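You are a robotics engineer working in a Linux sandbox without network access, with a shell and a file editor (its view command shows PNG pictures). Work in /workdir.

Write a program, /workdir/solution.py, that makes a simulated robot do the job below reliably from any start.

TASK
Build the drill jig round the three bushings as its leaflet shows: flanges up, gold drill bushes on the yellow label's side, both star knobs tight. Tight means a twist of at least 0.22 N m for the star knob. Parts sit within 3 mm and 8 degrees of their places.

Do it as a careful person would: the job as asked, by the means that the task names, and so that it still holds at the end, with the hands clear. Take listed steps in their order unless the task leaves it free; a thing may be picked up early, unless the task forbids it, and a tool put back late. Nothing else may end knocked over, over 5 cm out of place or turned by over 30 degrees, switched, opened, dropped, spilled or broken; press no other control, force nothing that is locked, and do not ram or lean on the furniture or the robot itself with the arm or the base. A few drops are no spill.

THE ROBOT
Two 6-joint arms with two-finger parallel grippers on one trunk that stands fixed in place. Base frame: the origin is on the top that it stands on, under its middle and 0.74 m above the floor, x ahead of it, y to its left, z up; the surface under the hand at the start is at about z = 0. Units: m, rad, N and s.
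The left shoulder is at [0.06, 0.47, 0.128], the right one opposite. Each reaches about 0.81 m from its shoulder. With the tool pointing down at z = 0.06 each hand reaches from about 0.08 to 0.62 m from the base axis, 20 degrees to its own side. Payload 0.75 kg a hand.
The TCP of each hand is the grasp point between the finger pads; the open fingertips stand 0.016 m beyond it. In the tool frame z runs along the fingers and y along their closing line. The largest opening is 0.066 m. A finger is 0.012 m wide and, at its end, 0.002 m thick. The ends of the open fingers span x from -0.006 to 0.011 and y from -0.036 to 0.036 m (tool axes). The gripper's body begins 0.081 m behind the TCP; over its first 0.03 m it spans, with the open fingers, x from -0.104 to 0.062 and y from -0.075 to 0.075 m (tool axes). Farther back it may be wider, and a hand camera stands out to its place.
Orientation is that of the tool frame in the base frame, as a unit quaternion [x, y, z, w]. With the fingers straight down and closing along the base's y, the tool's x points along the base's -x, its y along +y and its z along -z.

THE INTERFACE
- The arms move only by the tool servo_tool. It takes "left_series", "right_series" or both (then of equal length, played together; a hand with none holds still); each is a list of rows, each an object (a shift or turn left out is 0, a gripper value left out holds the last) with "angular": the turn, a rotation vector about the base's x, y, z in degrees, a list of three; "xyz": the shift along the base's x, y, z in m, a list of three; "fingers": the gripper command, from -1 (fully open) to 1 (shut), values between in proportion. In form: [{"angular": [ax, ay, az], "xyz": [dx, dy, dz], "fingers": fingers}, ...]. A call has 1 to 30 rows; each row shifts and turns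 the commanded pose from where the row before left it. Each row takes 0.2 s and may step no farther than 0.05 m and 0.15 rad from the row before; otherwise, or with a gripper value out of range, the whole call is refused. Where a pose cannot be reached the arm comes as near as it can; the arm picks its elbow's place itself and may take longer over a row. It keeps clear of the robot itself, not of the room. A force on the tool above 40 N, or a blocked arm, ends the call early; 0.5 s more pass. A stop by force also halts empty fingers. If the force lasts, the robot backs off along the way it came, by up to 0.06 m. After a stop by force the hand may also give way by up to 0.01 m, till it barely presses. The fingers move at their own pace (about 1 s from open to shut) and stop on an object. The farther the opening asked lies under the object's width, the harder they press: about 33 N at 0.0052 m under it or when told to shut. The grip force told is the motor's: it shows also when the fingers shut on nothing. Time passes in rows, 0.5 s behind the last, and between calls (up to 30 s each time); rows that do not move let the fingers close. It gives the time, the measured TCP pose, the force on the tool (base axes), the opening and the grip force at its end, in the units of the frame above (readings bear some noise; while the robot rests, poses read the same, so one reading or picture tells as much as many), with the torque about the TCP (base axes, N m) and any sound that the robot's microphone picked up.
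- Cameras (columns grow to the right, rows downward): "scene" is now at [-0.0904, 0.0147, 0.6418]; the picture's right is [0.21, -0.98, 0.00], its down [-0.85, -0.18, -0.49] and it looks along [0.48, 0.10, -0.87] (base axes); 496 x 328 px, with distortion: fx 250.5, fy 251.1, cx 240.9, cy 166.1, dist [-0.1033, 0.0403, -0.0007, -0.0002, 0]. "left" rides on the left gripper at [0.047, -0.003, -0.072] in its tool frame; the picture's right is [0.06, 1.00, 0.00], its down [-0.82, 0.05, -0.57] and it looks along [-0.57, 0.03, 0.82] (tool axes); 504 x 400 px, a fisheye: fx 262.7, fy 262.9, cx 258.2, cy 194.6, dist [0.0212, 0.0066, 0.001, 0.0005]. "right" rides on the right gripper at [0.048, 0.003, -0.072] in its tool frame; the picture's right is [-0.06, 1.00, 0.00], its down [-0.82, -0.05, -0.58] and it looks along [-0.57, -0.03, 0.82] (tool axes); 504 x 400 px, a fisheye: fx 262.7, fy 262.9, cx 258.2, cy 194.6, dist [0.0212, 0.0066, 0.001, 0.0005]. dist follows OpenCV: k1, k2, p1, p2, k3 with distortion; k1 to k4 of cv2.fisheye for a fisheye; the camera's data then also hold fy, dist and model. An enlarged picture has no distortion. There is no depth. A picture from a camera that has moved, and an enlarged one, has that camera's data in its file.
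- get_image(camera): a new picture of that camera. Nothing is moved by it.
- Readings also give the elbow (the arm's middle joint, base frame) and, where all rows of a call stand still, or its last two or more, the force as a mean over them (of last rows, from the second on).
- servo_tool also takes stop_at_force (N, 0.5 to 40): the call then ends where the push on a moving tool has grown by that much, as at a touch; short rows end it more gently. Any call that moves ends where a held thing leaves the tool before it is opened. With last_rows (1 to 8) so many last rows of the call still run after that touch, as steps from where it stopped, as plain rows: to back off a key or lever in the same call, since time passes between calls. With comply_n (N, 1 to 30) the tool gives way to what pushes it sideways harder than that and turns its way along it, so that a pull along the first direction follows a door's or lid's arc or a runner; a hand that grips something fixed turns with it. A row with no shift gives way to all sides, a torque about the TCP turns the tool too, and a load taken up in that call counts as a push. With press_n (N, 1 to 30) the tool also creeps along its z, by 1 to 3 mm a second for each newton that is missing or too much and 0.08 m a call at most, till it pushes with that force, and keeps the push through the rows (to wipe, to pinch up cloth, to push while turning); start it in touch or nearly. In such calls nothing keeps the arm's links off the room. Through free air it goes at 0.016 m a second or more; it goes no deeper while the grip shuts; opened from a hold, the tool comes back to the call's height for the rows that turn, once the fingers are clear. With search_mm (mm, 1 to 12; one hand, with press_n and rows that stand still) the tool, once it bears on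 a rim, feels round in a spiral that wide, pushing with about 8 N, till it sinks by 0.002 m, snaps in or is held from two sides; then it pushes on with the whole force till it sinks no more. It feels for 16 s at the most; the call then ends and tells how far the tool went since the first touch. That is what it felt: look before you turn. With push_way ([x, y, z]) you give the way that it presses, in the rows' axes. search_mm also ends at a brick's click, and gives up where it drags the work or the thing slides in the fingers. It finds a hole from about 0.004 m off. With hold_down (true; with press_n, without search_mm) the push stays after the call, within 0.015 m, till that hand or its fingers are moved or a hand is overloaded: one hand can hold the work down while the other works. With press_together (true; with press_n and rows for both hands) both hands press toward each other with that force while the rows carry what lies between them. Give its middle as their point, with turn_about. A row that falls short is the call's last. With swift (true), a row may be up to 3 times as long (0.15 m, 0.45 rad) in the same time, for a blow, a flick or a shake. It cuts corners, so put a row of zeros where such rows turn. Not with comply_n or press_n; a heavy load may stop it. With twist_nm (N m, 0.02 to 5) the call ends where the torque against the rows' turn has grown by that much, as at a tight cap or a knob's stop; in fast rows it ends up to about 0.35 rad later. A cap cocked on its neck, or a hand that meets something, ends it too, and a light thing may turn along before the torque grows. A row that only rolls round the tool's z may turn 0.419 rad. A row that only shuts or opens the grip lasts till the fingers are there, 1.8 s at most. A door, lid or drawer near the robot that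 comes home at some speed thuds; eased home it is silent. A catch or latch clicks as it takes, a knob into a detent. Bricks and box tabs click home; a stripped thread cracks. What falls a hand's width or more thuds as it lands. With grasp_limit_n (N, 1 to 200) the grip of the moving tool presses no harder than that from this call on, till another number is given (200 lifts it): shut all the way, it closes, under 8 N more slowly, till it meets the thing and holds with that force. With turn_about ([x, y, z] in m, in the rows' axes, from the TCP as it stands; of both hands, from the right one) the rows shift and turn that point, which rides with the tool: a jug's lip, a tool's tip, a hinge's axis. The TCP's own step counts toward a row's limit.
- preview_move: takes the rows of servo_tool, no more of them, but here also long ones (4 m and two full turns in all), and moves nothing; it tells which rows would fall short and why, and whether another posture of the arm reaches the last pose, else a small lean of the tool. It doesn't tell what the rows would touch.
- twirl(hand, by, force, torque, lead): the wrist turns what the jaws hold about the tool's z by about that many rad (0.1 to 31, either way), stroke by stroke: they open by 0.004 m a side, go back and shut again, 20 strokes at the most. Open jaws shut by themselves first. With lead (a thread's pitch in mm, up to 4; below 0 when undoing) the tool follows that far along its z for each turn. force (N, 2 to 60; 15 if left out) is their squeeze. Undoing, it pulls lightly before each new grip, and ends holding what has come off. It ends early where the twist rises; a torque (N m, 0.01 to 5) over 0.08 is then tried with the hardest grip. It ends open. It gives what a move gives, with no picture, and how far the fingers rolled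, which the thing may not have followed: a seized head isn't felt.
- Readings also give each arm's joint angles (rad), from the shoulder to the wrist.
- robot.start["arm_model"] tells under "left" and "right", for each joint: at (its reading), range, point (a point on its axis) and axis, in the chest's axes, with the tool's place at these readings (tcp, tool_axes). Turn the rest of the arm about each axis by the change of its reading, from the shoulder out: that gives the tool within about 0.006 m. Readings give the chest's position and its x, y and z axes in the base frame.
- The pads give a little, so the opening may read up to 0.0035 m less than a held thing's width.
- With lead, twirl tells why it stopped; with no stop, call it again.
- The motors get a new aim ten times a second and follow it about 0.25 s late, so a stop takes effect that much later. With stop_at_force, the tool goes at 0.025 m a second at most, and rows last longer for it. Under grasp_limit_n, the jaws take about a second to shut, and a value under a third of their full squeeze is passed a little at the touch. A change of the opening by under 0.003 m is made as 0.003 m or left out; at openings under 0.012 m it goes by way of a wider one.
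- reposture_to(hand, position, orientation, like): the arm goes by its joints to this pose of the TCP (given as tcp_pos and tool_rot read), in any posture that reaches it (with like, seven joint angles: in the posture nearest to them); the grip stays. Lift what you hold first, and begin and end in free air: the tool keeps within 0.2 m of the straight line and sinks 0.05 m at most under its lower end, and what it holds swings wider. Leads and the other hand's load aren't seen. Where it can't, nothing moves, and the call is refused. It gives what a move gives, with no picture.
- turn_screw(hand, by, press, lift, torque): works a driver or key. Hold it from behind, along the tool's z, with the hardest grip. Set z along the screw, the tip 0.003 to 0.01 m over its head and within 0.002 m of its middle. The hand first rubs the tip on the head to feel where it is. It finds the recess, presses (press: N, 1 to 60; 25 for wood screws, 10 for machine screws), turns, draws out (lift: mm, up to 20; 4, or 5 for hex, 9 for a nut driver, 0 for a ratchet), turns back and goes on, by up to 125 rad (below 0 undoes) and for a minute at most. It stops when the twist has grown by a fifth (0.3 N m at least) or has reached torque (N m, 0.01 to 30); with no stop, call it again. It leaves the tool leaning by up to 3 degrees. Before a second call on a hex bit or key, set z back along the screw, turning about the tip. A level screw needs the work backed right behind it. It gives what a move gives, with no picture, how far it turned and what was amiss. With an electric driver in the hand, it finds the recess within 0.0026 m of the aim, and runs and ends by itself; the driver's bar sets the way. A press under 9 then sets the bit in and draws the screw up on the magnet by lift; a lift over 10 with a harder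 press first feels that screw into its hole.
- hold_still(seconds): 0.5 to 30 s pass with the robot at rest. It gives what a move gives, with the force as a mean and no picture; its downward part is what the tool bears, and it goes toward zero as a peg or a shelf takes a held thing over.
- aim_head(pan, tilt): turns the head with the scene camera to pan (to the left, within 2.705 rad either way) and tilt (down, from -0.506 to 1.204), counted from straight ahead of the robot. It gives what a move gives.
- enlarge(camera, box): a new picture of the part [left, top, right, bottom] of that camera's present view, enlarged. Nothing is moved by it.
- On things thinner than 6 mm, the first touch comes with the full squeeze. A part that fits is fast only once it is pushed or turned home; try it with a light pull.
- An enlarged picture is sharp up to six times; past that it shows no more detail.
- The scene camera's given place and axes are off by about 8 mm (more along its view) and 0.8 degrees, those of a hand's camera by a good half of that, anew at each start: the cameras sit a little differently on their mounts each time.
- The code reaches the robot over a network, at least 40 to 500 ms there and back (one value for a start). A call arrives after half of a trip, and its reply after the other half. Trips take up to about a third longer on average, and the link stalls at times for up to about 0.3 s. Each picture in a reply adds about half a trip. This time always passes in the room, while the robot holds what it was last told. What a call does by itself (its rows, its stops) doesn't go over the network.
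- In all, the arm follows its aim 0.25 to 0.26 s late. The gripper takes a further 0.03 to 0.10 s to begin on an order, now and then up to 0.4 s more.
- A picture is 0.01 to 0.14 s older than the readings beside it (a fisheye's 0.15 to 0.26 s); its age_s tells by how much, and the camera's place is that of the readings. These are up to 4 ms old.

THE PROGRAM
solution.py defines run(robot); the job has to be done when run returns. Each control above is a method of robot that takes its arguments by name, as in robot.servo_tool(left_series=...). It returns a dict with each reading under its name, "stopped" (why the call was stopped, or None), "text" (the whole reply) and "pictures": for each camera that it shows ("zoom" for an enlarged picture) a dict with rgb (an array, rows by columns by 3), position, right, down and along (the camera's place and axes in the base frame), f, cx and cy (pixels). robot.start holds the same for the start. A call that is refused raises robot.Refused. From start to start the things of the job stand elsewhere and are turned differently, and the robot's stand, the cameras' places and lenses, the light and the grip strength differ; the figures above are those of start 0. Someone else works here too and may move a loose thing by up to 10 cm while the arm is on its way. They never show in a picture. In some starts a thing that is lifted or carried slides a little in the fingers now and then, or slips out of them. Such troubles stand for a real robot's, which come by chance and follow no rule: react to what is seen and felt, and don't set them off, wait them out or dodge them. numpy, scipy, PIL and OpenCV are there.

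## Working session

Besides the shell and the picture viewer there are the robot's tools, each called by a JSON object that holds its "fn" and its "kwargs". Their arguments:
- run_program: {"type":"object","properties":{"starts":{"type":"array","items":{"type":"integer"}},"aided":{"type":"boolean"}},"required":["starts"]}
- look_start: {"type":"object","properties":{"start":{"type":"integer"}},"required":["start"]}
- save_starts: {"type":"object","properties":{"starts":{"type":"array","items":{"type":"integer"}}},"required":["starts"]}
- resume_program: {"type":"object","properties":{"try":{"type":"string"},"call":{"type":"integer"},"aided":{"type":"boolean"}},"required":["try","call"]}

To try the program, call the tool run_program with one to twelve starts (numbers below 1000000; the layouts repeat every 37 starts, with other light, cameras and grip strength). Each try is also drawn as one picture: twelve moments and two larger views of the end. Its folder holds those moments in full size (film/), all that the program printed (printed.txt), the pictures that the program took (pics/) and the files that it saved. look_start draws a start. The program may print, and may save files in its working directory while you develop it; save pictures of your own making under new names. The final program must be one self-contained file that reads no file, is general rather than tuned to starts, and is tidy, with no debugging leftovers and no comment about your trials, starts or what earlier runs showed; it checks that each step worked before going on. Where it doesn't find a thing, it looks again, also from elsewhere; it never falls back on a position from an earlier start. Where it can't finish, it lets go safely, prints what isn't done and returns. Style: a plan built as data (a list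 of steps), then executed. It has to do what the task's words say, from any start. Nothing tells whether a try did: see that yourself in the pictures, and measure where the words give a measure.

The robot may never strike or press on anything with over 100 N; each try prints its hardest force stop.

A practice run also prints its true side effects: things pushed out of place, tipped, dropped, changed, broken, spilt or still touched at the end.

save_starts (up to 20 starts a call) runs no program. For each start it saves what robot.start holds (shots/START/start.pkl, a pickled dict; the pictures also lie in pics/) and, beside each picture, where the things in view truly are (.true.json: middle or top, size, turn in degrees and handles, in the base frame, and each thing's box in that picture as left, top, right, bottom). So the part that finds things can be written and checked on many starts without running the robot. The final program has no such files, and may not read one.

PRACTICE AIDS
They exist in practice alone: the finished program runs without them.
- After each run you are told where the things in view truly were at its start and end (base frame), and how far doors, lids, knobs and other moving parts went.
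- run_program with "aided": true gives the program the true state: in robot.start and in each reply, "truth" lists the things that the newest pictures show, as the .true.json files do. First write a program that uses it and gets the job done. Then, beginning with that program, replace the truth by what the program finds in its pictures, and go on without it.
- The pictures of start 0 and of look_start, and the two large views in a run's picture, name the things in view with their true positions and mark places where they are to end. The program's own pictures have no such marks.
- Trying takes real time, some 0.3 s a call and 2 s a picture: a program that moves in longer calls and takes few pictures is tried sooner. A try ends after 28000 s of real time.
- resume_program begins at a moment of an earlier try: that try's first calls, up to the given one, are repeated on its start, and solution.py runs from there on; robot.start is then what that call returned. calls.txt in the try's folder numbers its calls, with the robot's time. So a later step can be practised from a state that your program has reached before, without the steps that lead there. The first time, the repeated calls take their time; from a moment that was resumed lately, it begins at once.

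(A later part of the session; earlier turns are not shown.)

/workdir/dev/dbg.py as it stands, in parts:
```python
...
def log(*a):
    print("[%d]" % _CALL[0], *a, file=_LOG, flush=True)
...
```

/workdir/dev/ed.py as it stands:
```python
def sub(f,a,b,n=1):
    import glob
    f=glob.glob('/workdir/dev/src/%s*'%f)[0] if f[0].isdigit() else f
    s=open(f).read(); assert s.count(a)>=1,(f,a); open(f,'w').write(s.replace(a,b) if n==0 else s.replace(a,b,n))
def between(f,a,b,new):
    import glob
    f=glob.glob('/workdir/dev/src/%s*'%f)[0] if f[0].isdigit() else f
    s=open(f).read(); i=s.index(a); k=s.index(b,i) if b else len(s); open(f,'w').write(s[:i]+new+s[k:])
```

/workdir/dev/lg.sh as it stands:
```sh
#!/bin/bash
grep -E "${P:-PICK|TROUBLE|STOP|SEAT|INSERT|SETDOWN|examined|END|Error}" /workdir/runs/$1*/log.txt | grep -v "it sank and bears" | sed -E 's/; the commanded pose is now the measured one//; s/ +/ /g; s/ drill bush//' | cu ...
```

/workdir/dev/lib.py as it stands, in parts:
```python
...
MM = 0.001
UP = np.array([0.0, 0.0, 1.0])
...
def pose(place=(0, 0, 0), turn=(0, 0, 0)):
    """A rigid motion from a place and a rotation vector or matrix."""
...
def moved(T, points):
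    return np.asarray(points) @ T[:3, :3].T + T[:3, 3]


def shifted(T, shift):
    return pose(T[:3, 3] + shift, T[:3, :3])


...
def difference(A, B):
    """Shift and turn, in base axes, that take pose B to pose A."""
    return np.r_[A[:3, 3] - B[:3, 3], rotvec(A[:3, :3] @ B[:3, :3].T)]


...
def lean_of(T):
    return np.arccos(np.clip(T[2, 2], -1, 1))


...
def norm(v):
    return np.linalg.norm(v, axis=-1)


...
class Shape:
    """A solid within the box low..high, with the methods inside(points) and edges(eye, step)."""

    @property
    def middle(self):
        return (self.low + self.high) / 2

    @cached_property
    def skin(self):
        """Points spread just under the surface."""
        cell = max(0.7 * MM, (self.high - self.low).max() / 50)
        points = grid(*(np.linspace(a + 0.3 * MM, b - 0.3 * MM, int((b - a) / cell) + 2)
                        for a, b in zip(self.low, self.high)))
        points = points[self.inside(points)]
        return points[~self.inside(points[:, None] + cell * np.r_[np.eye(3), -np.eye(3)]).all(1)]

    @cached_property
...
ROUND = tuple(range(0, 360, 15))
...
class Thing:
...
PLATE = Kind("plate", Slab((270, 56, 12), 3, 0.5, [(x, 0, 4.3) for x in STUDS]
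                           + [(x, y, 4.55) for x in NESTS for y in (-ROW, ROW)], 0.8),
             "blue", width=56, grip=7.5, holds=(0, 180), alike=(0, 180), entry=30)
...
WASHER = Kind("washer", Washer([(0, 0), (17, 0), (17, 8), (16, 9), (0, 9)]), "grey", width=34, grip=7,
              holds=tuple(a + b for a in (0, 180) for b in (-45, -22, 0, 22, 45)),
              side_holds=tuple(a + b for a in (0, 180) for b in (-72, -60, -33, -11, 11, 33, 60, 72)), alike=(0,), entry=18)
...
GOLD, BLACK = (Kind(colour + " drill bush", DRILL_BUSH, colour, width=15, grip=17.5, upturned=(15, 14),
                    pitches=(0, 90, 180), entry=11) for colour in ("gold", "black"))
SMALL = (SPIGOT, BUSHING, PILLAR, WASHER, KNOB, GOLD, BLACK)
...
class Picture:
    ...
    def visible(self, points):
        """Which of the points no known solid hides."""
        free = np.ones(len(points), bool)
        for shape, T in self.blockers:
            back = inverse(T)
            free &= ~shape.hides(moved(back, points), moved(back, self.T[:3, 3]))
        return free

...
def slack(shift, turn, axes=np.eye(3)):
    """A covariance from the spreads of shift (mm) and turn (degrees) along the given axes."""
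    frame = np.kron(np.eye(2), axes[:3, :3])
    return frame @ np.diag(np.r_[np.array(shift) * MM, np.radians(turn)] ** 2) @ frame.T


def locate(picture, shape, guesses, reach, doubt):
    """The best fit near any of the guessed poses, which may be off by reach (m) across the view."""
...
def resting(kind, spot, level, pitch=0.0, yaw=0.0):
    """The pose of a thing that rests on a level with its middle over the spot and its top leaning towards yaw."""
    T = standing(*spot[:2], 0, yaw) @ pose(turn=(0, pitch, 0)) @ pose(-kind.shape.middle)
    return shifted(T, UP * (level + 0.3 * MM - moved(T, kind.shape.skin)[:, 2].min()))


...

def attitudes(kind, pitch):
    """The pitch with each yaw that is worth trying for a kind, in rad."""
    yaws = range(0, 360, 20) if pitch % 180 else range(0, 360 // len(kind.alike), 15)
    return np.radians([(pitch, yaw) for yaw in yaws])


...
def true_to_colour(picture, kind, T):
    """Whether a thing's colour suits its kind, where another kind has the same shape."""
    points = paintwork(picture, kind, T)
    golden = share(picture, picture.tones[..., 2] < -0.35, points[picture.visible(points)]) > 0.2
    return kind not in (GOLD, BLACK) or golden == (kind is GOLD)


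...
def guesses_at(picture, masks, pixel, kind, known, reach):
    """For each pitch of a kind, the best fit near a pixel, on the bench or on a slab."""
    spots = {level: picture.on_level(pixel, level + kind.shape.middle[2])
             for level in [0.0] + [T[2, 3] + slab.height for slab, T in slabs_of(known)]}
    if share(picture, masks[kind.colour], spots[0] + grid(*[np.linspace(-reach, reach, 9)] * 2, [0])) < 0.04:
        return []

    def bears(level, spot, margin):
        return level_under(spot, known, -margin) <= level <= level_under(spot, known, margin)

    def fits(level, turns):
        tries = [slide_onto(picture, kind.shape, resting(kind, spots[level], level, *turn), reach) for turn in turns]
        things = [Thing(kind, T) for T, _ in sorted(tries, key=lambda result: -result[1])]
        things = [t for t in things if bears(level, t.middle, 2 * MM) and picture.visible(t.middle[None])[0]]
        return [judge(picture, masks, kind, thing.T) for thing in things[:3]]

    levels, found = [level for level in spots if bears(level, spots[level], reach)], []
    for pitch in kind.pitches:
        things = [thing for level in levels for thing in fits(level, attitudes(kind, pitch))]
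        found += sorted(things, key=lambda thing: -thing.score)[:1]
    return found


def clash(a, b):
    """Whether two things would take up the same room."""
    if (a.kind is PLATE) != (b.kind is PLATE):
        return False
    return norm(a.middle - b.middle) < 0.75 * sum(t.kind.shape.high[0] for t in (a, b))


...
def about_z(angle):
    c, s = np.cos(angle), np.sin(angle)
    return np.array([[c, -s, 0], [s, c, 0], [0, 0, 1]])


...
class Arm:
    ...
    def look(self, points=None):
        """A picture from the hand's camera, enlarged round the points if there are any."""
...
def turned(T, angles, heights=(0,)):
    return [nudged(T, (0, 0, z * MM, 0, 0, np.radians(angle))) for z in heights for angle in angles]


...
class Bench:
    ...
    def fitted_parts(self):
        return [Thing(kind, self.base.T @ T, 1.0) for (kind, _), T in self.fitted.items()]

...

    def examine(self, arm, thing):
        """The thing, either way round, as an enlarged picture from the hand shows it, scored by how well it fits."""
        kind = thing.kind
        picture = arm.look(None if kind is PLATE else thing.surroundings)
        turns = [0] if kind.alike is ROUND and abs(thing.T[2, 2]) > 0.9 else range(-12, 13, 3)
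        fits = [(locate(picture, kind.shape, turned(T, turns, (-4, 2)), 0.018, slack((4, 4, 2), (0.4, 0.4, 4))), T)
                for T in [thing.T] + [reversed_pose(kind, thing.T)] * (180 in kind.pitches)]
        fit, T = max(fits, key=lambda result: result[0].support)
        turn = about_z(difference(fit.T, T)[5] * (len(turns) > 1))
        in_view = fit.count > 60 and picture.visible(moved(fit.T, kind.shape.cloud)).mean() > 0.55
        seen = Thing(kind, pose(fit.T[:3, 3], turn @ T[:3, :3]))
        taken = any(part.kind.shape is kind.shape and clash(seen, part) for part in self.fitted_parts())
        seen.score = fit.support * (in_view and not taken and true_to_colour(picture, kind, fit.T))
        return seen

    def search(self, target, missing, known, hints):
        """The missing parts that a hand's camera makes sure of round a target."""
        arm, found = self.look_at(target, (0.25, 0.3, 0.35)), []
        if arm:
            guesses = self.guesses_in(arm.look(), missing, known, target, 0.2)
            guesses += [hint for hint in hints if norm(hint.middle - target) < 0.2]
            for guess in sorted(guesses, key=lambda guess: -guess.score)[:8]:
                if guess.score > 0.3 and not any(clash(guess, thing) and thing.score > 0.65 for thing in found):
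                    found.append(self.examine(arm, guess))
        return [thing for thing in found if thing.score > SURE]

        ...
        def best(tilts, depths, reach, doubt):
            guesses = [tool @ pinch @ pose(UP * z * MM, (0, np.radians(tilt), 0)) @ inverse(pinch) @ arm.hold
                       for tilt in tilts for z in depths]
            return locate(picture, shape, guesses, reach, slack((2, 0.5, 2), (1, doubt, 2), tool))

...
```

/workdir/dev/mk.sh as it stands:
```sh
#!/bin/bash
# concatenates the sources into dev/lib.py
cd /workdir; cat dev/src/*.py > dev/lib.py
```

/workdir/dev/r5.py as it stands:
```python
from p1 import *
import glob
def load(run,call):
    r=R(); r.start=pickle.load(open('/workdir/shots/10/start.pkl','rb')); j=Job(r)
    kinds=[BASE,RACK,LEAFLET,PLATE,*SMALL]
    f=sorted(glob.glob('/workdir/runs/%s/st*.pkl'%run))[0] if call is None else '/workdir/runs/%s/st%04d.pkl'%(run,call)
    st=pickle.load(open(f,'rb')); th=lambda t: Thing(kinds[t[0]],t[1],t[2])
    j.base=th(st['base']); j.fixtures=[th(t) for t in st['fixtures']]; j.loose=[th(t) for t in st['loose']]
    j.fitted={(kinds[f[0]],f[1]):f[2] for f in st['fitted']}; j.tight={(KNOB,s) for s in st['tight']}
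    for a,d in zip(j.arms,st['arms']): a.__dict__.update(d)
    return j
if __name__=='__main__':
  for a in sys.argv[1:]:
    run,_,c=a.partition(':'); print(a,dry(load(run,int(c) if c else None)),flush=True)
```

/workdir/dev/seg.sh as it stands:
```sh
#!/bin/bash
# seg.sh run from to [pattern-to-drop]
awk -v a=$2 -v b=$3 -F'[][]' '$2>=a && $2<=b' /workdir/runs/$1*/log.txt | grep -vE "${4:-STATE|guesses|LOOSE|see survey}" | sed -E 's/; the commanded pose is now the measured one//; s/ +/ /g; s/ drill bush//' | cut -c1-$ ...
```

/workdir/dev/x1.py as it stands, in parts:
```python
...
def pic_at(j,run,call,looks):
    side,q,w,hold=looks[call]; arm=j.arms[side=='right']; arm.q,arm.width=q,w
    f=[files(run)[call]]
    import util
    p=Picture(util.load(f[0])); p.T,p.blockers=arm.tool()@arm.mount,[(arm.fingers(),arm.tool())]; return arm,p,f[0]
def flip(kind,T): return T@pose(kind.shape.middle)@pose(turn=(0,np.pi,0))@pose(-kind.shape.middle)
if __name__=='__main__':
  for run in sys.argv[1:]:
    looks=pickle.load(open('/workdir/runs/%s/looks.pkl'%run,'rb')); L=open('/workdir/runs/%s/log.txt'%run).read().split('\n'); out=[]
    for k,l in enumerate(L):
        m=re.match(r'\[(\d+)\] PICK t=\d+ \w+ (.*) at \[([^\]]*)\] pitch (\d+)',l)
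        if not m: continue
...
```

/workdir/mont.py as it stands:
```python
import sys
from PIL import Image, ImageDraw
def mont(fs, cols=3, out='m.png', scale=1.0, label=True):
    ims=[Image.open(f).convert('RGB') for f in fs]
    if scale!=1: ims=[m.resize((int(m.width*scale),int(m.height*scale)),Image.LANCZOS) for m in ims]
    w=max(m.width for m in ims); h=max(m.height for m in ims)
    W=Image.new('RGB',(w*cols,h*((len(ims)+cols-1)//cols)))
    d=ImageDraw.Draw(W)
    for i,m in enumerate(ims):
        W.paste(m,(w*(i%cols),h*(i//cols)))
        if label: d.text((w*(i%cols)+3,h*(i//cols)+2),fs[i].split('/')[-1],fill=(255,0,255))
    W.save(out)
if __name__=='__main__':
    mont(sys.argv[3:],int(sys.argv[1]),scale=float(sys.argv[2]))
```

```bash
cd /workdir/dev; cat src/50_planner.py; grep -n -B12 -A22 'TROUBLE' ../runs/050_start34/log.txt | grep -v 'move z\|affirm' | cut -c1-220
```

```text
# ---------------------------------------------------------------- choosing grips and ways

CRUISE = 0.125                      # nothing on the bench but the leaflet is this high
APPROACH = 0.06                     # the hand has a last look from this far behind its grip
LEANS = (0, 0.25, -0.25, 0.5, -0.5, 0.65, -0.65, -0.78)
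STEEP_LEANS = (0, 0.3, 0.5, 0.65, 0.75, 0.82, 0.88, 0.94, -0.3, -0.5, -0.65, -0.72)
ROLLS = (-0.4, -0.2, 0.2, 0.4)      # of the hand about a round thing that lies on its side
OFF_CENTRE = (0, -2.5, 2.5)         # mm by which a pinch may miss the middle, to keep the fingers off a neighbour
EASY = 2.5                          # a move that costs less than this is made as it is
TIPS = np.array([(9.5, 0, 16.9), (-0.5, 0, 16.9)]) * MM


def gripping(thing, R):
    """The tool's pose that has the axes R and pinches the thing at its waist, with the fingertips off the ground."""
    width, waist = thing.waist(R)
    tool = pose(moved(thing.T, waist) - R @ thing.kind.pinch * MM, R)
    tips = np.vstack([TIPS + (0, side * (width / 2 + 4) * MM, 0) for side in (-1, 1)])
    ground = moved(thing.T, thing.kind.shape.cloud)[:, 2].min()
    return shifted(tool, UP * max(ground + 0.8 * MM - moved(tool, tips)[:, 2].min(), 0))


def grips(thing, aside, room):
    """The tool poses at which to pinch a thing, to fit it or to put it aside, each with the cost of being unusual."""
    kind, axis = thing.kind, thing.T[:3, 2]
    on_end, headings = abs(axis[2]) > 0.9, np.arctan2(axis[1], axis[0]) + np.array([0, np.pi])
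    yaws = yaw_of(thing.T) + np.radians(kind.holds + kind.side_holds * aside) if on_end else headings
    ways = list(itertools.product(yaws, LEANS if axis[2] > 0.9 else STEEP_LEANS, [0]))
    if not on_end and kind.alike is ROUND:
        ways += itertools.product(headings, LEANS[:5], ROLLS)
        ways += itertools.product(headings + np.pi / 2, LEANS if abs(axis[2]) < 0.3 else (), [0])
    cramped = room.tree.query(thing.middle)[0] < kind.shape.high[0] + 0.015
    for offset, (yaw, lean, roll) in itertools.product(OFF_CENTRE if aside and cramped else [0], ways):
        tool = gripping(thing, pose(turn=roll * axis)[:3, :3] @ pointing(yaw, lean))
        yield shifted(tool, about_z(yaw)[:, 0] * offset * MM), abs(offset) + 3 * thing.endways(tool)


def facing(thing, tool):
    """The thing's pose; a round thing is turned about its axis so that its y is the fingers' closing line."""
    if thing.kind.alike is not ROUND or thing.endways(tool):
        return thing.T
    line = thing.T[:3, :3].T @ tool[:3, 1]
    return thing.T @ standing(0, 0, 0, np.arctan2(-line[0], line[1]))


def lowest(tool, hold=None, kind=None):
    """The height of the lowest point of the hand and of what it holds."""
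    points = [HAND_CORNERS, TIPS]
    if kind:
        points.append(moved(hold, kind.shape.bounds))
    return moved(tool, np.vstack(points))[:, 2].min()


def cruising(tool, hold=None, kind=None):
    """The pose straight above, high enough to cross the bench."""
    return shifted(tool, UP * max(CRUISE - lowest(tool, hold, kind), 0))


class Room:
    """The things that a hand has to keep clear of."""

    def __init__(self, things, arms):
        solids = [(thing.kind.shape, thing.T) for thing in things] + robot_solids(arms)
        self.points = np.vstack([moved(T, shape.cloud) for shape, T in solids])
        self.tree = cKDTree(self.points)

    def gap(self, tool, hulls, radius, under=0.03):
        """The least distance between hulls in the tool's frame and anything near, down to so far under them."""
        corners = moved(tool, np.vstack([hull.corners for hull in hulls]))
        near = self.points[self.tree.query_ball_point(corners.mean(0), radius)]
        near = moved(inverse(tool), near[near[:, 2] > corners[:, 2].min() - under])
        return min(hull.distance(near).min(initial=0.03) for hull in hulls)

    def hand_gap(self, tool):
        return min(self.gap(tool, HAND, 0.18), moved(tool, HAND_CORNERS)[:, 2].min())

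    def crowding(self, tool, narrow, wide):
        """How tight it is for the hand with its fingers between two openings (mm); infinite where it won't fit."""
        tips = self.gap(tool, [member[0] for member in fingers(narrow, wide).members], 0.09, -0.5 * MM)
        if tips < 1.5 * MM:
            return np.inf
        body = self.hand_gap(tool)
        return np.inf if body < 5 * MM else 300 * max(9 * MM - tips, 0) + 100 * max(22 * MM - body, 0)

    def passage(self, start, end):
        """How tight it is for the hand on its straight way from one pose to another."""
        shift = (end - start)[:3, 3]
        gap = min(self.hand_gap(shifted(start, part * shift)) for part in (0.35, 0.7, 1))
        return np.inf if gap < 10 * MM else 40 * max(20 * MM - gap, 0)


def robot_solids(arms):
    return [(POLE, pose())] + [(ARM_FOOT, standing(*arm.shoulder[:2])) for arm in arms]


@dataclass
class Move:
    """One pick and place: the tool's pose and opening at the pick; the thing's and the tool's poses at the end."""
    cost: float
    arm: Arm
    thing: Thing
    grip: np.ndarray
    opening: float
    goal: np.ndarray
    end: np.ndarray
    release: np.ndarray


def best_move(arms, things, thing, goals, turns, centre=None):
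    """The cheapest way to bring a thing to one of the goals, turned by any of the turns (degrees), or None."""
    kind, room, costs = thing.kind, Room([other for other in things if other is not thing], arms), {}

    def leaning(tool):
        return 6 * (1 + tool[2, 2])

    def cost(arm, tool, hold, width, wide):
        """Of being at a pose, and of lifting the thing from there."""
        key = (np.round(tool, 4) + 0.0).tobytes(), wide
        if (arm, key) not in costs:
            high = cruising(tool, hold, kind)
            strain = arm.strain(tool) + 0.3 * arm.strain(high)
            if strain < np.inf and key not in costs:
                costs[key] = room.crowding(tool, width, wide) + room.passage(tool, high)
            costs[arm, key] = strain + costs.get(key, 0) + leaning(tool), arm.solve(tool)
        return costs[arm, key]

    def approach(arm, grip):
        back = grip @ pose(-UP * APPROACH)
        high = cruising(back)
        return 0.3 * (arm.strain(back) + arm.strain(high)) + room.passage(grip, back) + room.passage(back, high)

    best = None
    ends = [(goal, goal @ standing(0, 0, 0, turn)) for goal in goals for turn in np.radians(turns)]
    for (grip, extra), arm in itertools.product(grips(thing, centre is None, room), arms):
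        if kind is KNOB and centre is not None and grip[2, 2] > -0.99 or best and extra + leaning(grip) > best.cost:
            continue
        hold, width = inverse(grip) @ facing(thing, grip), thing.waist(grip)[0]
        openings = [min(width + spare, OPENING / MM) for spare in (16, 9, 6)]
        first, opening = min((cost(arm, grip, hold, width, wide)[0] + 0.5 * k ** 2 + extra, wide)
                             for k, wide in enumerate(openings))
        if first >= (best.cost if best else np.inf) or (first := first + approach(arm, grip)) == np.inf:
            continue
        back, start = inverse(hold), arm.solve(grip)
        for goal, end in ends:
            release = end @ back
            if release[2, 2] > -0.45:
                continue
            second, finish = cost(arm, release, hold, width, openings[1])
            if first + second < (best.cost if best else np.inf):
                total = first + second + 0.05 * (norm(finish - start) + norm(start - arm.q))
                if centre is not None:
                    total += 0.4 + 3 * release[:2, 0] @ (centre[:2] - release[:2, 3])
                if not best or total < best.cost:
                    best = Move(total, arm, thing, grip, opening * MM, goal, end, release)
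    return best


def free_spots(arms, things, thing, towards):
    """Free places on the bench for a thing, the best for its way on towards a point first."""
    room = Room([other for other in things if other is not thing], arms)
    spots = grid(np.arange(0.1, 0.5, 0.02), np.arange(-0.44, 0.45, 0.02), [0])
    space = cKDTree(room.points[:, :2]).query(spots[:, :2])[0] - thing.kind.shape.high[0]
    away = norm(spots - thing.middle)
    cost = 0.5 * away - 4 * np.minimum(space, 0.06 if thing.upright else 0.11) + (away < 0.1) * thing.upright
    for point in (thing.middle, towards):
        shoulder = min((arm.shoulder[:2] for arm in arms), key=lambda shoulder: norm(shoulder - point[:2]))
        cost += 8 * np.maximum(np.abs(norm(spots[:, :2] - shoulder) - 0.39) - 0.13, 0)
    chosen = []
    for k in np.argsort(cost):
        if space[k] > 0.018 and len(chosen) < 8 and all(norm(spots[k] - spot) > 0.05 for spot in chosen):
            chosen.append(spots[k])
    return chosen


def route(arms, things, thing, goals, centre):
    """The first move of the easiest way to one of the goals, or to any free place if there are none."""
    kind, others = thing.kind, [other for other in things if other is not thing]
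    direct = best_move(arms, things, thing, goals, kind.alike, centre) if thing.upright else None
    if direct and direct.cost < EASY or kind is PLATE:
        return direct
    limit = direct.cost - 0.7 if direct else np.inf
    spots = free_spots(arms, things, thing, goals[0][:3, 3] if goals else thing.middle)
    firsts = [best_move(arms, things, thing, [standing(*spot)], ROUND)
              for spot in spots[:3 if direct else None] if lean_of(thing.T) < 2.7]
    firsts = [first for first in firsts if first and first.cost < limit]
    for k in np.argsort([first.cost + 0.2 * k for k, first in enumerate(firsts)]):
        there = Thing(kind, firsts[k].goal)
        second = best_move(arms, others, there, goals, kind.alike, centre) if goals else firsts[k]
        if second and second.cost < limit:
            return firsts[k]
    return direct if thing.upright else laying(arms, things, thing, spots)


def laying(arms, things, thing, spots):
    """A move that lays a fallen or upturned thing on its side where it can then be stood up best, or None."""
    kind, others = thing.kind, [other for other in things if other is not thing]
    pitch = np.radians(kind.pitches[1] if lean_of(thing.T) < 2.7 else 90)
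    for some in (spots[:3], spots[3:]):
        seconds = [best_move(arms, others, Thing(kind, resting(kind, spot, 0, pitch, yaw)),
                             [standing(*spot), standing(*spots[0])], ROUND)
                   for spot, yaw in itertools.product(some, np.radians(ROUND[::3]))]
        for second in sorted(filter(None, seconds), key=lambda move: move.cost):
            first = best_move(arms, things, thing, [second.thing.T], (0, 180) if kind.alike is ROUND else kind.alike)
            if first:
                return first
    return None


def clearing(arms, things, loose, thing, goals, centre):
    """A move that takes away a loose neighbour which keeps the hands from the thing, or None."""
    near = [other for other in loose if other is not thing and other.kind is not PLATE
            and norm(other.middle - thing.middle) < 0.1]
    if near and route(arms, [t for t in things if t not in near], thing, goals, centre):
        for other in sorted(near, key=lambda other: norm(other.middle - thing.middle)):
            move = route(arms, things, other, [], centre)
            if move:
                return move
    return None
902-[802]    see examine sup 0.48 n 188 d [0.65 0.36 6.36] [ 0.11 -0.3   0.01]
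903-[802]    examined black drill bush [161. -36.   9.] 0 0.70 -> 0.79
904-[803]       spread 31.0 -> 30.5 0.0
907-[806]       spread 0.0 -> 13.4 30.2
910-[810]    see sight_jig sup 0.71 n 827 d [-1.2   1.86  0.6 ] [ 0.23  0.15 -0.11]
911-[811]    see best sup 0.29 n 217 d [0.35 0.14 0.16] [ 0.18  0.12 -0.  ]
912-[811]    see best sup 0.29 n 217 d [ 0.36  0.13 -1.83] [ 0.15  0.12 -0.  ]
913-[811]    hold [ 3.9  -0.   12.23] axis [0.  0.1] 
914:[811] TROUBLE the black drill bush was not seen in the fingers
915-[812]  SETDOWN
917-[815]    see best sup 0.31 n 233 d [ 0.35 -0.19  0.11] [ 0.2  -0.06 -0.  ]
918-[815]    see best sup 0.31 n 233 d [ 0.35 -0.16 -1.88] [ 0.22 -0.07 -0.  ]
919-[815]    hold [ 3.53  0.16 12.12] axis [-0.14 -0.05] 
924-[819]   release at [-237.93  282.2    -1.81] tilt [0.57 0.09] yaw -154.3 F [ 1. -3. 15.]
925-[820]       spread 25.7 -> 25.5 0.0
927-[823]       spread 37.5 -> 37.5 0.0
928-[825]       spread 66.0 -> 65.5 0.0
929-[826]       spread 66.0 -> 65.5 0.0
931-[837]    see survey sup 0.76 n 682 d [ 1.02 -1.65  1.17] [-0.11 -0.17 -0.4 ]
932-[837]    see survey sup 0.76 n 681 d [ 1.05 -1.62  1.12] [-0.1  -0.16 -0.39]
933-[837]   guesses [0. 0.] 102
934-[837] LOOSE 1 of 1 black [159. -39.  11.] 0 0.79
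935-[837] STATE
936-[837] PICK t=1440 left black drill bush at [159. -39.  11.] pitch 0 lean 0.00 yaw 135 -> [407. 219.  61.] cost 0.50 open 31
```

```bash
cd /workdir/dev; ./seg.sh 050_start33 114 139 | cut -c1-330; grep -n -i 'spigot\|moved\|someone' ../runs/050_start33/printed.txt | head -5; cd ../runs/050_start33; ls o011* o012* o013*; python3 /workdir/mont.py 3 1 o0119.jpg ../050_start34/o0811.jpg ../050_start34/o0815.jpg
```

```text
[114] see sight_seat sup 0.80 n 597 d [ 0.14 -0.66 -1.02] [-0.12 0.22 -0. ]
[114] see sight_seat sup 0.20 n 174 d [-0.44 1.77 -0.75] [-0.06 0.18 -0. ]
[114] SEAT spigot 0.80 [ 0.66 0.14 -1.02] -0.0
[114] PICK t=216 right spigot at [ 602. -266. 22.] pitch 0 lean -0.25 yaw 45 -> [337. -18. 10.] cost 0.88 open 32
[115] spread 50.0 -> 50.4 0.0
[117] affirm [-0. -0. -0. -0. 0. -0.] bias [-2. -6. 4. 1. -5. -1.] 0.8 s
[118] move z 102.0 err [-0.56 0.14 -1.08] [-0.03 -0.07 -0.02] F [1. 1. 2.]
[119] see examine sup 0.87 n 420 d [-0.08 1.84 -3.43] [-0.31 0.13 0.1 ]
[119] see examine sup 0.64 n 295 d [-0.21 1.87 -9.21] [ 0.33 -0.66 -0.17]
[119] examined spigot [ 601. -264. 21.] 0 0.62 -> 0.87
[120] spread 31.5 -> 31.4 0.0
[121] move z 66.6 err [-0.15 0.44 -0.38] [-0.13 0.2 -0.04] F [ 0. -0. 2.]
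[122] move z 42.4 err [-0.21 0.07 -0.95] [-0. 0.32 0.15] F [1. 0. 2.]
[123] spread 0.0 -> 0.0 15.4
[123] TROUBLE the fingers missed the spigot
[124] spread 66.0 -> 66.0 0.0
[125] spread 12.0 -> 12.0 0.0
[127] spread 66.0 -> 66.0 0.0
[129] affirm BIG [-2. -5. 9. 1. 0. -3.] bias [ 1. -9. 2. -3. -2. -2.] 0.8 s
[138] PICK t=244 left spigot at [-96. 80. 12.] pitch 90 lean -0.65 yaw 0 -> [120. 40. 0.] cost 3.94 open 32
[139] spread 50.0 -> 50.0 0.1
1:Trying again: the fingers missed the spigot.
o0113.jpg
o0114.jpg
o0119.jpg
o0138.jpgls: cannot access 'o012*': No such file or directory
```

View /workdir/runs/050_start33/m.png

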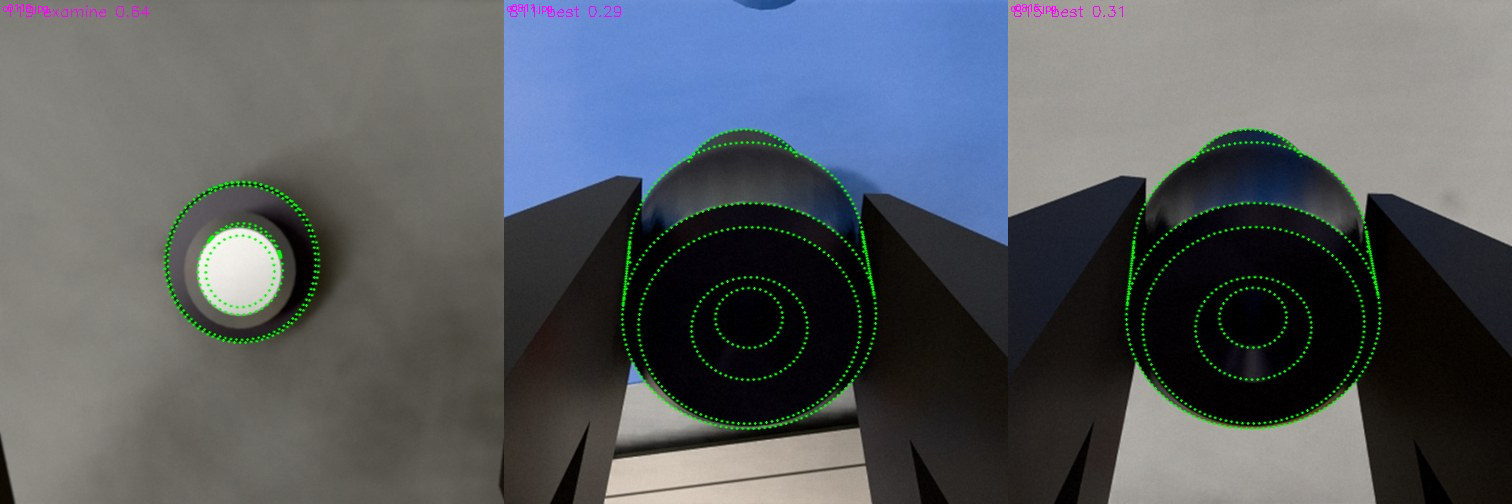

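```bash
cd /workdir/dev; cat > x3.py <<'E'
import glob,re,collections,numpy as np
D=collections.defaultdict(list)
for f in sorted(glob.glob('/workdir/runs/0[45]*/log.txt')):
    kind=None; best=[]; run=f.split('/')[-2]
    for l in open(f):
        m=re.search(r'PICK t=\d+ \w+ (\w+)',l)
        if m: kind=m[1]; pick=True
        m=re.search(r'see best sup ([\d.]+)',l)
        if m: best.append(float(m[1]))
        if '   hold' in l and best: D['hold',kind].append((max(best),run,l.split()[0])); best=[]
        m=re.search(r'examined (\w+).*-> ([\d.]+)',l)
        if m and kind and pick: D['exam',m[1]].append((float(m[2]),run,l.split()[0])); pick=False
        m=re.search(r'SEAT (\w+)[a-z ]* ([\d.]+)',l)
        if m and float(m[2])>0: D['seat',m[1]].append((float(m[2]),run,l.split()[0]))
for k in sorted(D):
    v=sorted(D[k]); print(k,len(v),np.percentile([x[0] for x in v],[5,25,50]).round(2),' '.join('%.2f:%s%s'%(a,b[1:].replace('_start','/'),c) for a,b,c in v[:5]))
E
python3 x3.py
```

```text
('exam', 'black') 146 [0.28 0.56 0.67] 0.00:40/13[1173] 0.00:40/13[1456] 0.00:42/13[1173] 0.00:43/13[1173] 0.00:43/13[1264]
('exam', 'bushing') 89 [0.64 0.76 0.8 ] 0.00:46/20[151] 0.44:40/13[160] 0.48:46/20[199] 0.55:48/27[187] 0.64:50/35[142]
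('exam', 'gold') 109 [0.52 0.65 0.7 ] 0.26:50/36[1320] 0.26:50/36[825] 0.33:50/36[1933] 0.35:50/36[1074] 0.49:50/36[143]
('exam', 'pillar') 64 [0.59 0.8  0.86] 0.00:40/13[261] 0.53:44/92[238] 0.56:50/36[306] 0.58:44/10[255] 0.65:50/33[406]
('exam', 'plate') 28 [0.88 0.94 1.  ] 0.86:44/75[293] 0.88:44/92[271] 0.89:44/10[303] 0.91:46/25[326] 0.92:50/36[399]
('exam', 'spigot') 119 [0.64 0.8  0.87] 0.45:40/10[299] 0.57:48/26[171] 0.59:50/33[208] 0.61:40/10[330] 0.61:48/28[229]
('exam', 'star') 80 [0.75 0.78 0.81] 0.00:44/10[392] 0.20:44/10[497] 0.72:50/33[634] 0.74:44/89[427] 0.75:46/22[455]
('exam', 'washer') 70 [0.63 0.71 0.76] 0.45:50/36[546] 0.56:40/2[405] 0.59:46/23[305] 0.62:40/46[398] 0.64:40/5[314]
('hold', 'black') 157 [0.22 0.34 0.44] 0.07:46/21[671] 0.16:40/13[979] 0.17:46/21[667] 0.19:40/13[984] 0.20:48/26[1027]
('hold', 'bushing') 88 [0.72 0.75 0.78] 0.67:48/26[313] 0.69:48/29[200] 0.70:40/46[148] 0.71:40/2[171] 0.72:40/2[197]
('hold', 'gold') 103 [0.41 0.44 0.47] 0.38:44/77[277] 0.38:48/29[610] 0.40:50/34[659] 0.40:50/34[686] 0.41:40/14[582]
('hold', 'pillar') 62 [0.63 0.67 0.71] 0.62:40/5[257] 0.62:48/27[248] 0.63:48/27[221] 0.63:50/36[362] 0.64:50/33[416]
('hold', 'plate') 198 [0.75 0.79 0.83] 0.71:46/20[340] 0.73:40/13[325] 0.73:40/13[329] 0.74:40/13[327] 0.74:44/75[315]
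('hold', 'spigot') 101 [0.61 0.65 0.71] 0.56:48/26[214] 0.57:46/24[64] 0.59:40/46[95] 0.60:48/26[65] 0.60:48/28[65]
('hold', 'star') 78 [0.67 0.72 0.75] 0.59:50/33[577] 0.64:50/36[629] 0.66:44/92[401] 0.66:50/34[434] 0.67:46/24[426]
('hold', 'washer') 69 [0.48 0.53 0.57] 0.44:50/33[532] 0.46:44/10[374] 0.48:40/46[385] 0.48:48/30[340] 0.48:48/31[340]
('seat', 'black') 106 [0.18 0.52 0.63] 0.16:40/13[1446] 0.16:40/13[1449] 0.16:43/13[1420] 0.17:40/13[1062] 0.17:40/13[1168]
('seat', 'bushing') 84 [0.79 0.84 0.87] 0.72:50/35[217] 0.74:48/27[207] 0.79:46/20[195] 0.79:48/27[182] 0.79:50/33[296]
('seat', 'gold') 87 [0.57 0.62 0.67] 0.47:48/29[622] 0.53:44/77[610] 0.55:46/22[694] 0.55:48/31[600] 0.57:40/46[638]
('seat', 'pillar') 56 [0.8  0.84 0.9 ] 0.74:48/26[424] 0.76:44/89[263] 0.78:40/14[266] 0.81:46/20[302] 0.81:46/23[263]
('seat', 'plate') 28 [0.8  0.88 0.95] 0.78:44/10[332] 0.80:46/20[369] 0.80:46/25[357] 0.81:40/13[341] 0.83:44/92[303]
('seat', 'spigot') 86 [0.7  0.76 0.79] 0.61:44/92[103] 0.65:48/28[136] 0.67:50/33[268] 0.69:46/24[102] 0.70:40/46[134]
('seat', 'star') 169 [0.65 0.69 0.72] 0.63:50/33[764] 0.64:44/75[502] 0.64:46/24[600] 0.64:50/33[717] 0.65:40/2[538]
('seat', 'washer') 57 [0.57 0.67 0.73] 0.55:40/2[354] 0.55:44/77[342] 0.55:48/27[321] 0.57:44/10[387] 0.57:50/33[520]
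```

```bash
cd /workdir/dev; cat >> x3.py <<'E'
for k in (('hold','black'),('seat','black'),('exam','black')):
    print(k,' '.join('%.2f:%s%s'%(a,b[1:].replace('_start','/'),c) for a,b,c in sorted(D[k]) if a<(.33 if k[0]=='hold' else .5) and b[:3] not in('040','041','042','043')))
E
python3 x3.py | tail -3
```

```text
('hold', 'black') 0.07:46/21[671] 0.17:46/21[667] 0.20:48/26[1027] 0.20:48/26[1068] 0.20:48/26[946] 0.21:48/26[867] 0.22:48/26[907] 0.23:48/26[1024] 0.23:48/26[943] 0.24:48/26[1065] 0.25:48/26[864] 0.25:48/26[983] 0.26:48/26[904] 0.26:48/26[986] 0.27:50/32[296] 0.28:44/10[290] 0.28:44/92[684] 0.28:48/26[1154] 0.29:46/25[315] 0.29:48/26[1150] 0.29:50/34[811] 0.29:50/35[303] 0.30:46/21[790] 0.30:46/24[320] 0.30:48/28[512] 0.30:50/33[440] 0.30:50/35[324] 0.31:44/77[679] 0.31:46/23[660] 0.31:50/34[815] 0.32:48/31[697] 0.32:50/34[736]
('seat', 'black') 0.22:46/23[852] 0.22:46/23[997] 0.48:46/24[712] 0.49:50/33[926]
('exam', 'black') 0.00:44/75[643] 0.17:46/23[702] 0.23:46/20[821] 0.43:46/21[740] 0.46:46/20[776] 0.46:48/26[855] 0.46:48/26[894] 0.47:44/75[690] 0.47:48/26[1055] 0.48:48/26[1118] 0.49:46/20[910] 0.49:48/26[974]
```

```bash
cd /workdir/runs; python3 /workdir/mont.py 5 0.62 046_start21/o0671.jpg 046_start21/o0667.jpg 048_start26/o1027.jpg 048_start26/o0946.jpg 048_start26/o0864.jpg 048_start26/o1154.jpg 050_start32/o0296.jpg 044_start92/o0684.jpg 046_start23/o0852.jpg 046_start20/o0821.jpg; cd ../dev; P='PICK|TROUBLE' N=100 W=160 ./lg.sh 048_start26 | tail -22
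```

```text
[716] PICK t=1424 right gold at [ 450. -226. 11.] pitch 0 lean 0.00 yaw -120 -> [325. -81. 61.] cost 0.27 open 31
[741] PICK t=1463 right gold at [415. -78. 11.] pitch 0 lean 0.00 yaw 180 -> [326. -19. 61.] cost 0.72 open 31
[766] PICK t=1497 right gold at [ 507. -296. 11.] pitch 0 lean -0.25 yaw 120 -> [324. 43. 61.] cost 0.73 open 31
[793] PICK t=1554 right black at [ 432. -134. 11.] pitch 0 lean -0.25 yaw 135 -> [361. -81. 61.] cost 0.77 open 31
[820] PICK t=1597 right black at [ 231. -416. 11.] pitch 0 lean 0.00 yaw -165 -> [361. -18. 61.] cost 0.69 open 31
[847] PICK t=1643 left black at [157. -34. 11.] pitch 0 lean 0.00 yaw 60 -> [362. 43. 61.] cost 0.34 open 31
[864] TROUBLE the black was not seen in the fingers
[889] PICK t=1710 left black at [158. -35. 11.] pitch 0 lean 0.00 yaw 90 -> [361. 43. 61.] cost 0.36 open 31
[904] TROUBLE the black was not seen in the fingers
[928] PICK t=1772 left black at [159. -36. 11.] pitch 0 lean 0.00 yaw 30 -> [361. 44. 61.] cost 0.41 open 31
[943] TROUBLE the black was not seen in the fingers
[969] PICK t=1834 left black at [160. -37. 11.] pitch 0 lean 0.00 yaw 105 -> [362. 43. 61.] cost 0.43 open 31
[983] TROUBLE the black was not seen in the fingers
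[1009] PICK t=1897 left black at [159. -38. 11.] pitch 0 lean 0.00 yaw 15 -> [361. 43. 61.] cost 0.52 open 31
[1024] TROUBLE the black was not seen in the fingers
[1050] PICK t=1964 left black at [160. -40. 11.] pitch 0 lean 0.00 yaw 150 -> [362. 42. 61.] cost 0.59 open 31
[1065] TROUBLE the black was not seen in the fingers
[1090] PICK t=2027 right black at [164. -41. 11.] pitch 180 lean -0.65 yaw 120 -> [180. 30. 7.] cost 6.69 open 31
[1110] PICK t=2095 left black at [180. 41. 8.] pitch 90 lean 0.88 yaw 90 -> [180. 40. 0.] cost 5.04 open 31
[1136] PICK t=2158 left black at [181. 37. 10.] pitch 0 lean 0.00 yaw -30 -> [360. 42. 61.] cost 0.61 open 31
[1150] TROUBLE the black was not seen in the fingers
[1177] PICK t=2212 left black at [180. 38. 11.] pitch 0 lean 0.00 yaw 165 -> [362. 42. 61.] cost 0.69 open 31
```

View /workdir/runs/m.png

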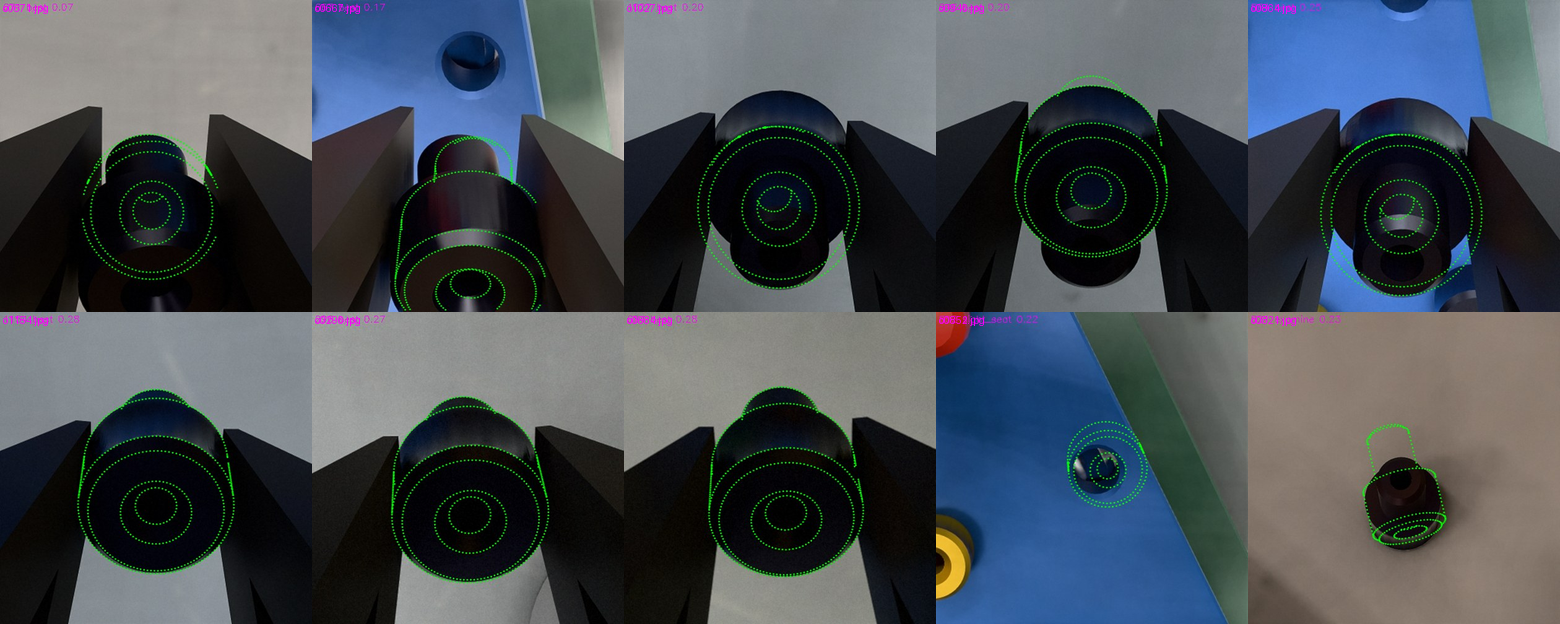

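```bash
cd /workdir/dev; cp -r src /tmp/src_050; cat > e.py <<'E'
from ed import *
between('60','    def examine(self, arm, thing):','    def search(self','''    def examine(self, arm, thing):
        """The thing as an enlarged picture from the hand shows it, however it rests, scored by how well it fits."""
        kind = thing.kind
        picture = arm.look(None if kind is PLATE else thing.surroundings)
        turns = [0] if kind.alike is ROUND and abs(thing.T[2, 2]) > 0.9 else range(-12, 13, 3)
        ways = [turned(thing.T, turns)] + [
            [resting(kind, thing.middle, thing.ground, *turn) for turn in attitudes(kind, pitch, 6)]
            for pitch in kind.pitches if kind is not PLATE]
        fits = [locate(picture, kind.shape, [shifted(T, UP * z * MM) for z in (-4, 2) for T in guesses], 0.018,
                       slack((4, 4, 2), (0.4, 0.4, 4))) for guesses in ways]
        fit = max(fits, key=lambda fit: fit.support + 0.05 * (fit is fits[0]))
        turn = about_z(difference(fit.T, thing.T)[5] * (len(turns) > 1))
        seen = Thing(kind, pose(fit.T[:3, 3], turn @ thing.T[:3, :3]) if fit is fits[0] else fit.T)
        in_view = fit.count > 60 and picture.visible(moved(fit.T, kind.shape.cloud)).mean() > 0.55
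        taken = any(part.kind.shape is kind.shape and clash(seen, part) for part in self.fitted_parts())
        seen.score = fit.support * (in_view and not taken and true_to_colour(picture, kind, fit.T))
        return seen

''')
sub('25','''    @property
    def upright(self):''','''    @property
    def ground(self):
        return moved(self.T, self.kind.shape.cloud)[:, 2].min()

    @property
    def upright(self):''')
sub('50','''    ground = moved(thing.T, thing.kind.shape.cloud)[:, 2].min()
    return shifted(tool, UP * max(ground + 0.8''','''    return shifted(tool, UP * max(thing.ground + 0.8''')
sub('35','''def attitudes(kind, pitch):
    """The pitch with each yaw that is worth trying for a kind, in rad."""
    yaws = range(0, 360, 20) if pitch % 180 else range(0, 360 // len(kind.alike), 15)
    return np.radians([(pitch, yaw) for yaw in yaws])''','''def attitudes(kind, pitch, step):
    """The pitch with each yaw, a step apart, that is worth trying for a kind; from degrees, in rad."""
    period = 360 if pitch % 180 else 1 if kind.alike is ROUND else 360 // len(kind.alike)
    return np.radians([(pitch, yaw) for yaw in range(0, period, step)])''')
sub('35','attitudes(kind, pitch))]','attitudes(kind, pitch, 20 if pitch % 180 else 15))]')
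sub('25','pitches=(0, 90, 180), entry=11','pitches=(0, 90, 73, 180), entry=11')
E
cat ed.py; python3 e.py; bash mk.sh
cat > x4.py <<'E'
from x1 import *
import time
if __name__=='__main__':
  for run in sys.argv[1:]:
    run,_,only=run.partition(':')
    looks=pickle.load(open('/workdir/runs/%s/looks.pkl'%run,'rb')); L=open('/workdir/runs/%s/log.txt'%run).read().split('\n'); out=[]; ts=[]; n=0
    for k,l in enumerate(L):
        m=re.match(r'\[(\d+)\] PICK t=\d+ \w+ (.*) at \[([^\]]*)\] pitch (\d+)',l)
        if not m or only and not re.search(only,l): continue
        ex=next((x for x in L[k:k+14] if 'examined' in x),None)
        if not ex: continue
        j=load(run,int(m[1])); pos=np.array(m[3].split(),float)*MM; t=min(j.loose,key=lambda t:norm(t.middle-pos))
        arm,p,f=pic_at(j,run,int(ex[1:ex.index(']')]),looks); arm.look=lambda *a:p
        t0=time.process_time(); s=j.examine(arm,t); ts.append(time.process_time()-t0); n+=1
        ang=np.degrees(norm(difference(s.T,t.T)[3:]))
        if ang>14 or s.score<.45: out.append('%s[%s] p%s->%.0f ang %.0f %s->%.2f'%(t.kind.name[:3],ex[1:ex.index(']')],m[4],np.degrees(lean_of(s.T)),ang,ex.split()[-1],s.score))
    print(run,n,'t %.1f max %.1f'%(np.mean(ts),max(ts)),'; '.join(out),flush=True)
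E
python3 x4.py 050_start36 050_start32 & python3 x4.py 050_start33 048_start26; wait
```

```text
def sub(f,a,b,n=1):
    import glob
    f=glob.glob('/workdir/dev/src/%s*'%f)[0] if f[0].isdigit() else f
    s=open(f).read(); assert s.count(a)>=1,(f,a); open(f,'w').write(s.replace(a,b) if n==0 else s.replace(a,b,n))
def between(f,a,b,new):
    import glob
    f=glob.glob('/workdir/dev/src/%s*'%f)[0] if f[0].isdigit() else f
    s=open(f).read(); i=s.index(a); k=s.index(b,i) if b else len(s); open(f,'w').write(s[:i]+new+s[k:])
050_start36 24 t 0.6 max 1.2 was[546] p0->0 ang 160 0.45->0.65; was[567] p0->0 ang 168 0.66->0.79; gol[825] p90->73 ang 21 0.26->0.61; gol[1074] p90->73 ang 17 0.35->0.66; gol[1320] p90->73 ang 17 0.26->0.62; gol[1933] p90->73 ang 17 0.33->0.66
050_start33 29 t 0.7 max 1.2 
050_start32 24 t 0.6 max 1.0 
048_start26 35 t 0.7 max 1.1 bla[855] p0->180 ang 180 0.46->0.52; bla[934] p0->180 ang 180 0.50->0.61; bla[1015] p0->180 ang 180 0.51->0.61; bla[1055] p0->180 ang 180 0.47->0.70
```

```bash
cd /workdir/dev; cat > x5.py <<'E'
from x1 import *
import lib,util
rec=[]; _l=lib.locate
def loc(*a): f=_l(*a); rec.append(f); return f
lib.locate=loc
for run in sys.argv[1:]:
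    looks=pickle.load(open('/workdir/runs/%s/looks.pkl'%run,'rb')); L=open('/workdir/runs/%s/log.txt'%run).read().split('\n'); out=[]; n=0
    for k,l in enumerate(L):
        m=re.match(r'\[(\d+)\] PICK t=\d+ \w+ (.*) at \[([^\]]*)\] pitch (\d+)',l)
        if not m: continue
        ex=next((x for x in L[k:k+14] if 'examined' in x),None)
        if not ex: continue
        j=load(run,int(m[1])); pos=np.array(m[3].split(),float)*MM; t=min(j.loose,key=lambda t:norm(t.middle-pos))
        if t.kind is PLATE: continue
        arm,p,f=pic_at(j,run,int(ex[1:ex.index(']')]),looks); arm.look=lambda *a:p
        rec.clear(); s=j.examine(arm,t); n+=1
        others=[f.support for f in rec[1:] if (norm(difference(f.T,rec[0].T)[3:])>.25 if t.kind is WASHER else f.T[:3,2]@rec[0].T[:3,2]<.97)]
        ang=np.degrees(norm(difference(s.T,t.T)[3:]))
        if ang>14 or max(others,default=0)>rec[0].support-.06: out.append('%s[%s] p%s->%.0f a%.0f %s'%(t.kind.name[:3],ex[1:ex.index(']')],m[4],np.degrees(lean_of(s.T)),ang,'/'.join('%.0f'%(100*f.support) for f in rec)))
    print(run,n,'; '.join(out),flush=True)
E
python3 x5.py $(cd ../runs; ls -d 044_* 046_*) > a.txt 2>&1 & python3 x5.py $(cd ../runs; ls -d 048_* 050_*) > b.txt 2>&1; wait; cat a.txt b.txt
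```

```text
044_start10 15 sta[392] p0->90 a98 2/5/3/8/1; sta[497] p180->0 a180 20/79/21/19/17
044_start75 24 bla[643] p0->0 a0 0/0/0/0/0
044_start77 20 
044_start89 20 
044_start90 19 
044_start92 20 
046_start20 27 bus[151] p0->69 a88 2/3/12/2; bla[821] p90->180 a149 22/44/19/20/62
046_start21 25 
046_start22 24 
046_start23 19 bla[702] p0->90 a163 14/15/61/26/22
046_start24 22 
046_start25 24 
048_start26 34 bla[855] p0->180 a180 46/46/10/12/52; bla[894] p0->0 a0 47/46/12/14/50; bla[934] p0->180 a180 50/50/11/13/61; bla[974] p0->0 a0 49/49/13/13/52; bla[1015] p0->180 a180 51/51/14/20/61; bla[1055] p0->180 a180 47/48/14/22/70
048_start27 19 
048_start28 28 
048_start29 21 gol[601] p0->180 a180 51/50/13/21/60
048_start30 20 
048_start31 19 
050_start32 23 
050_start33 28 
050_start34 26 
050_start35 22 
050_start36 23 was[546] p0->0 a160 55/65; was[567] p0->0 a168 66/79; gol[825] p90->73 a21 23/17/20/61/17; gol[1074] p90->73 a17 33/20/32/66/22; gol[1320] p90->73 a17 23/21/25/62/20; gol[1933] p90->73 a17 34/19/33/66/25
```

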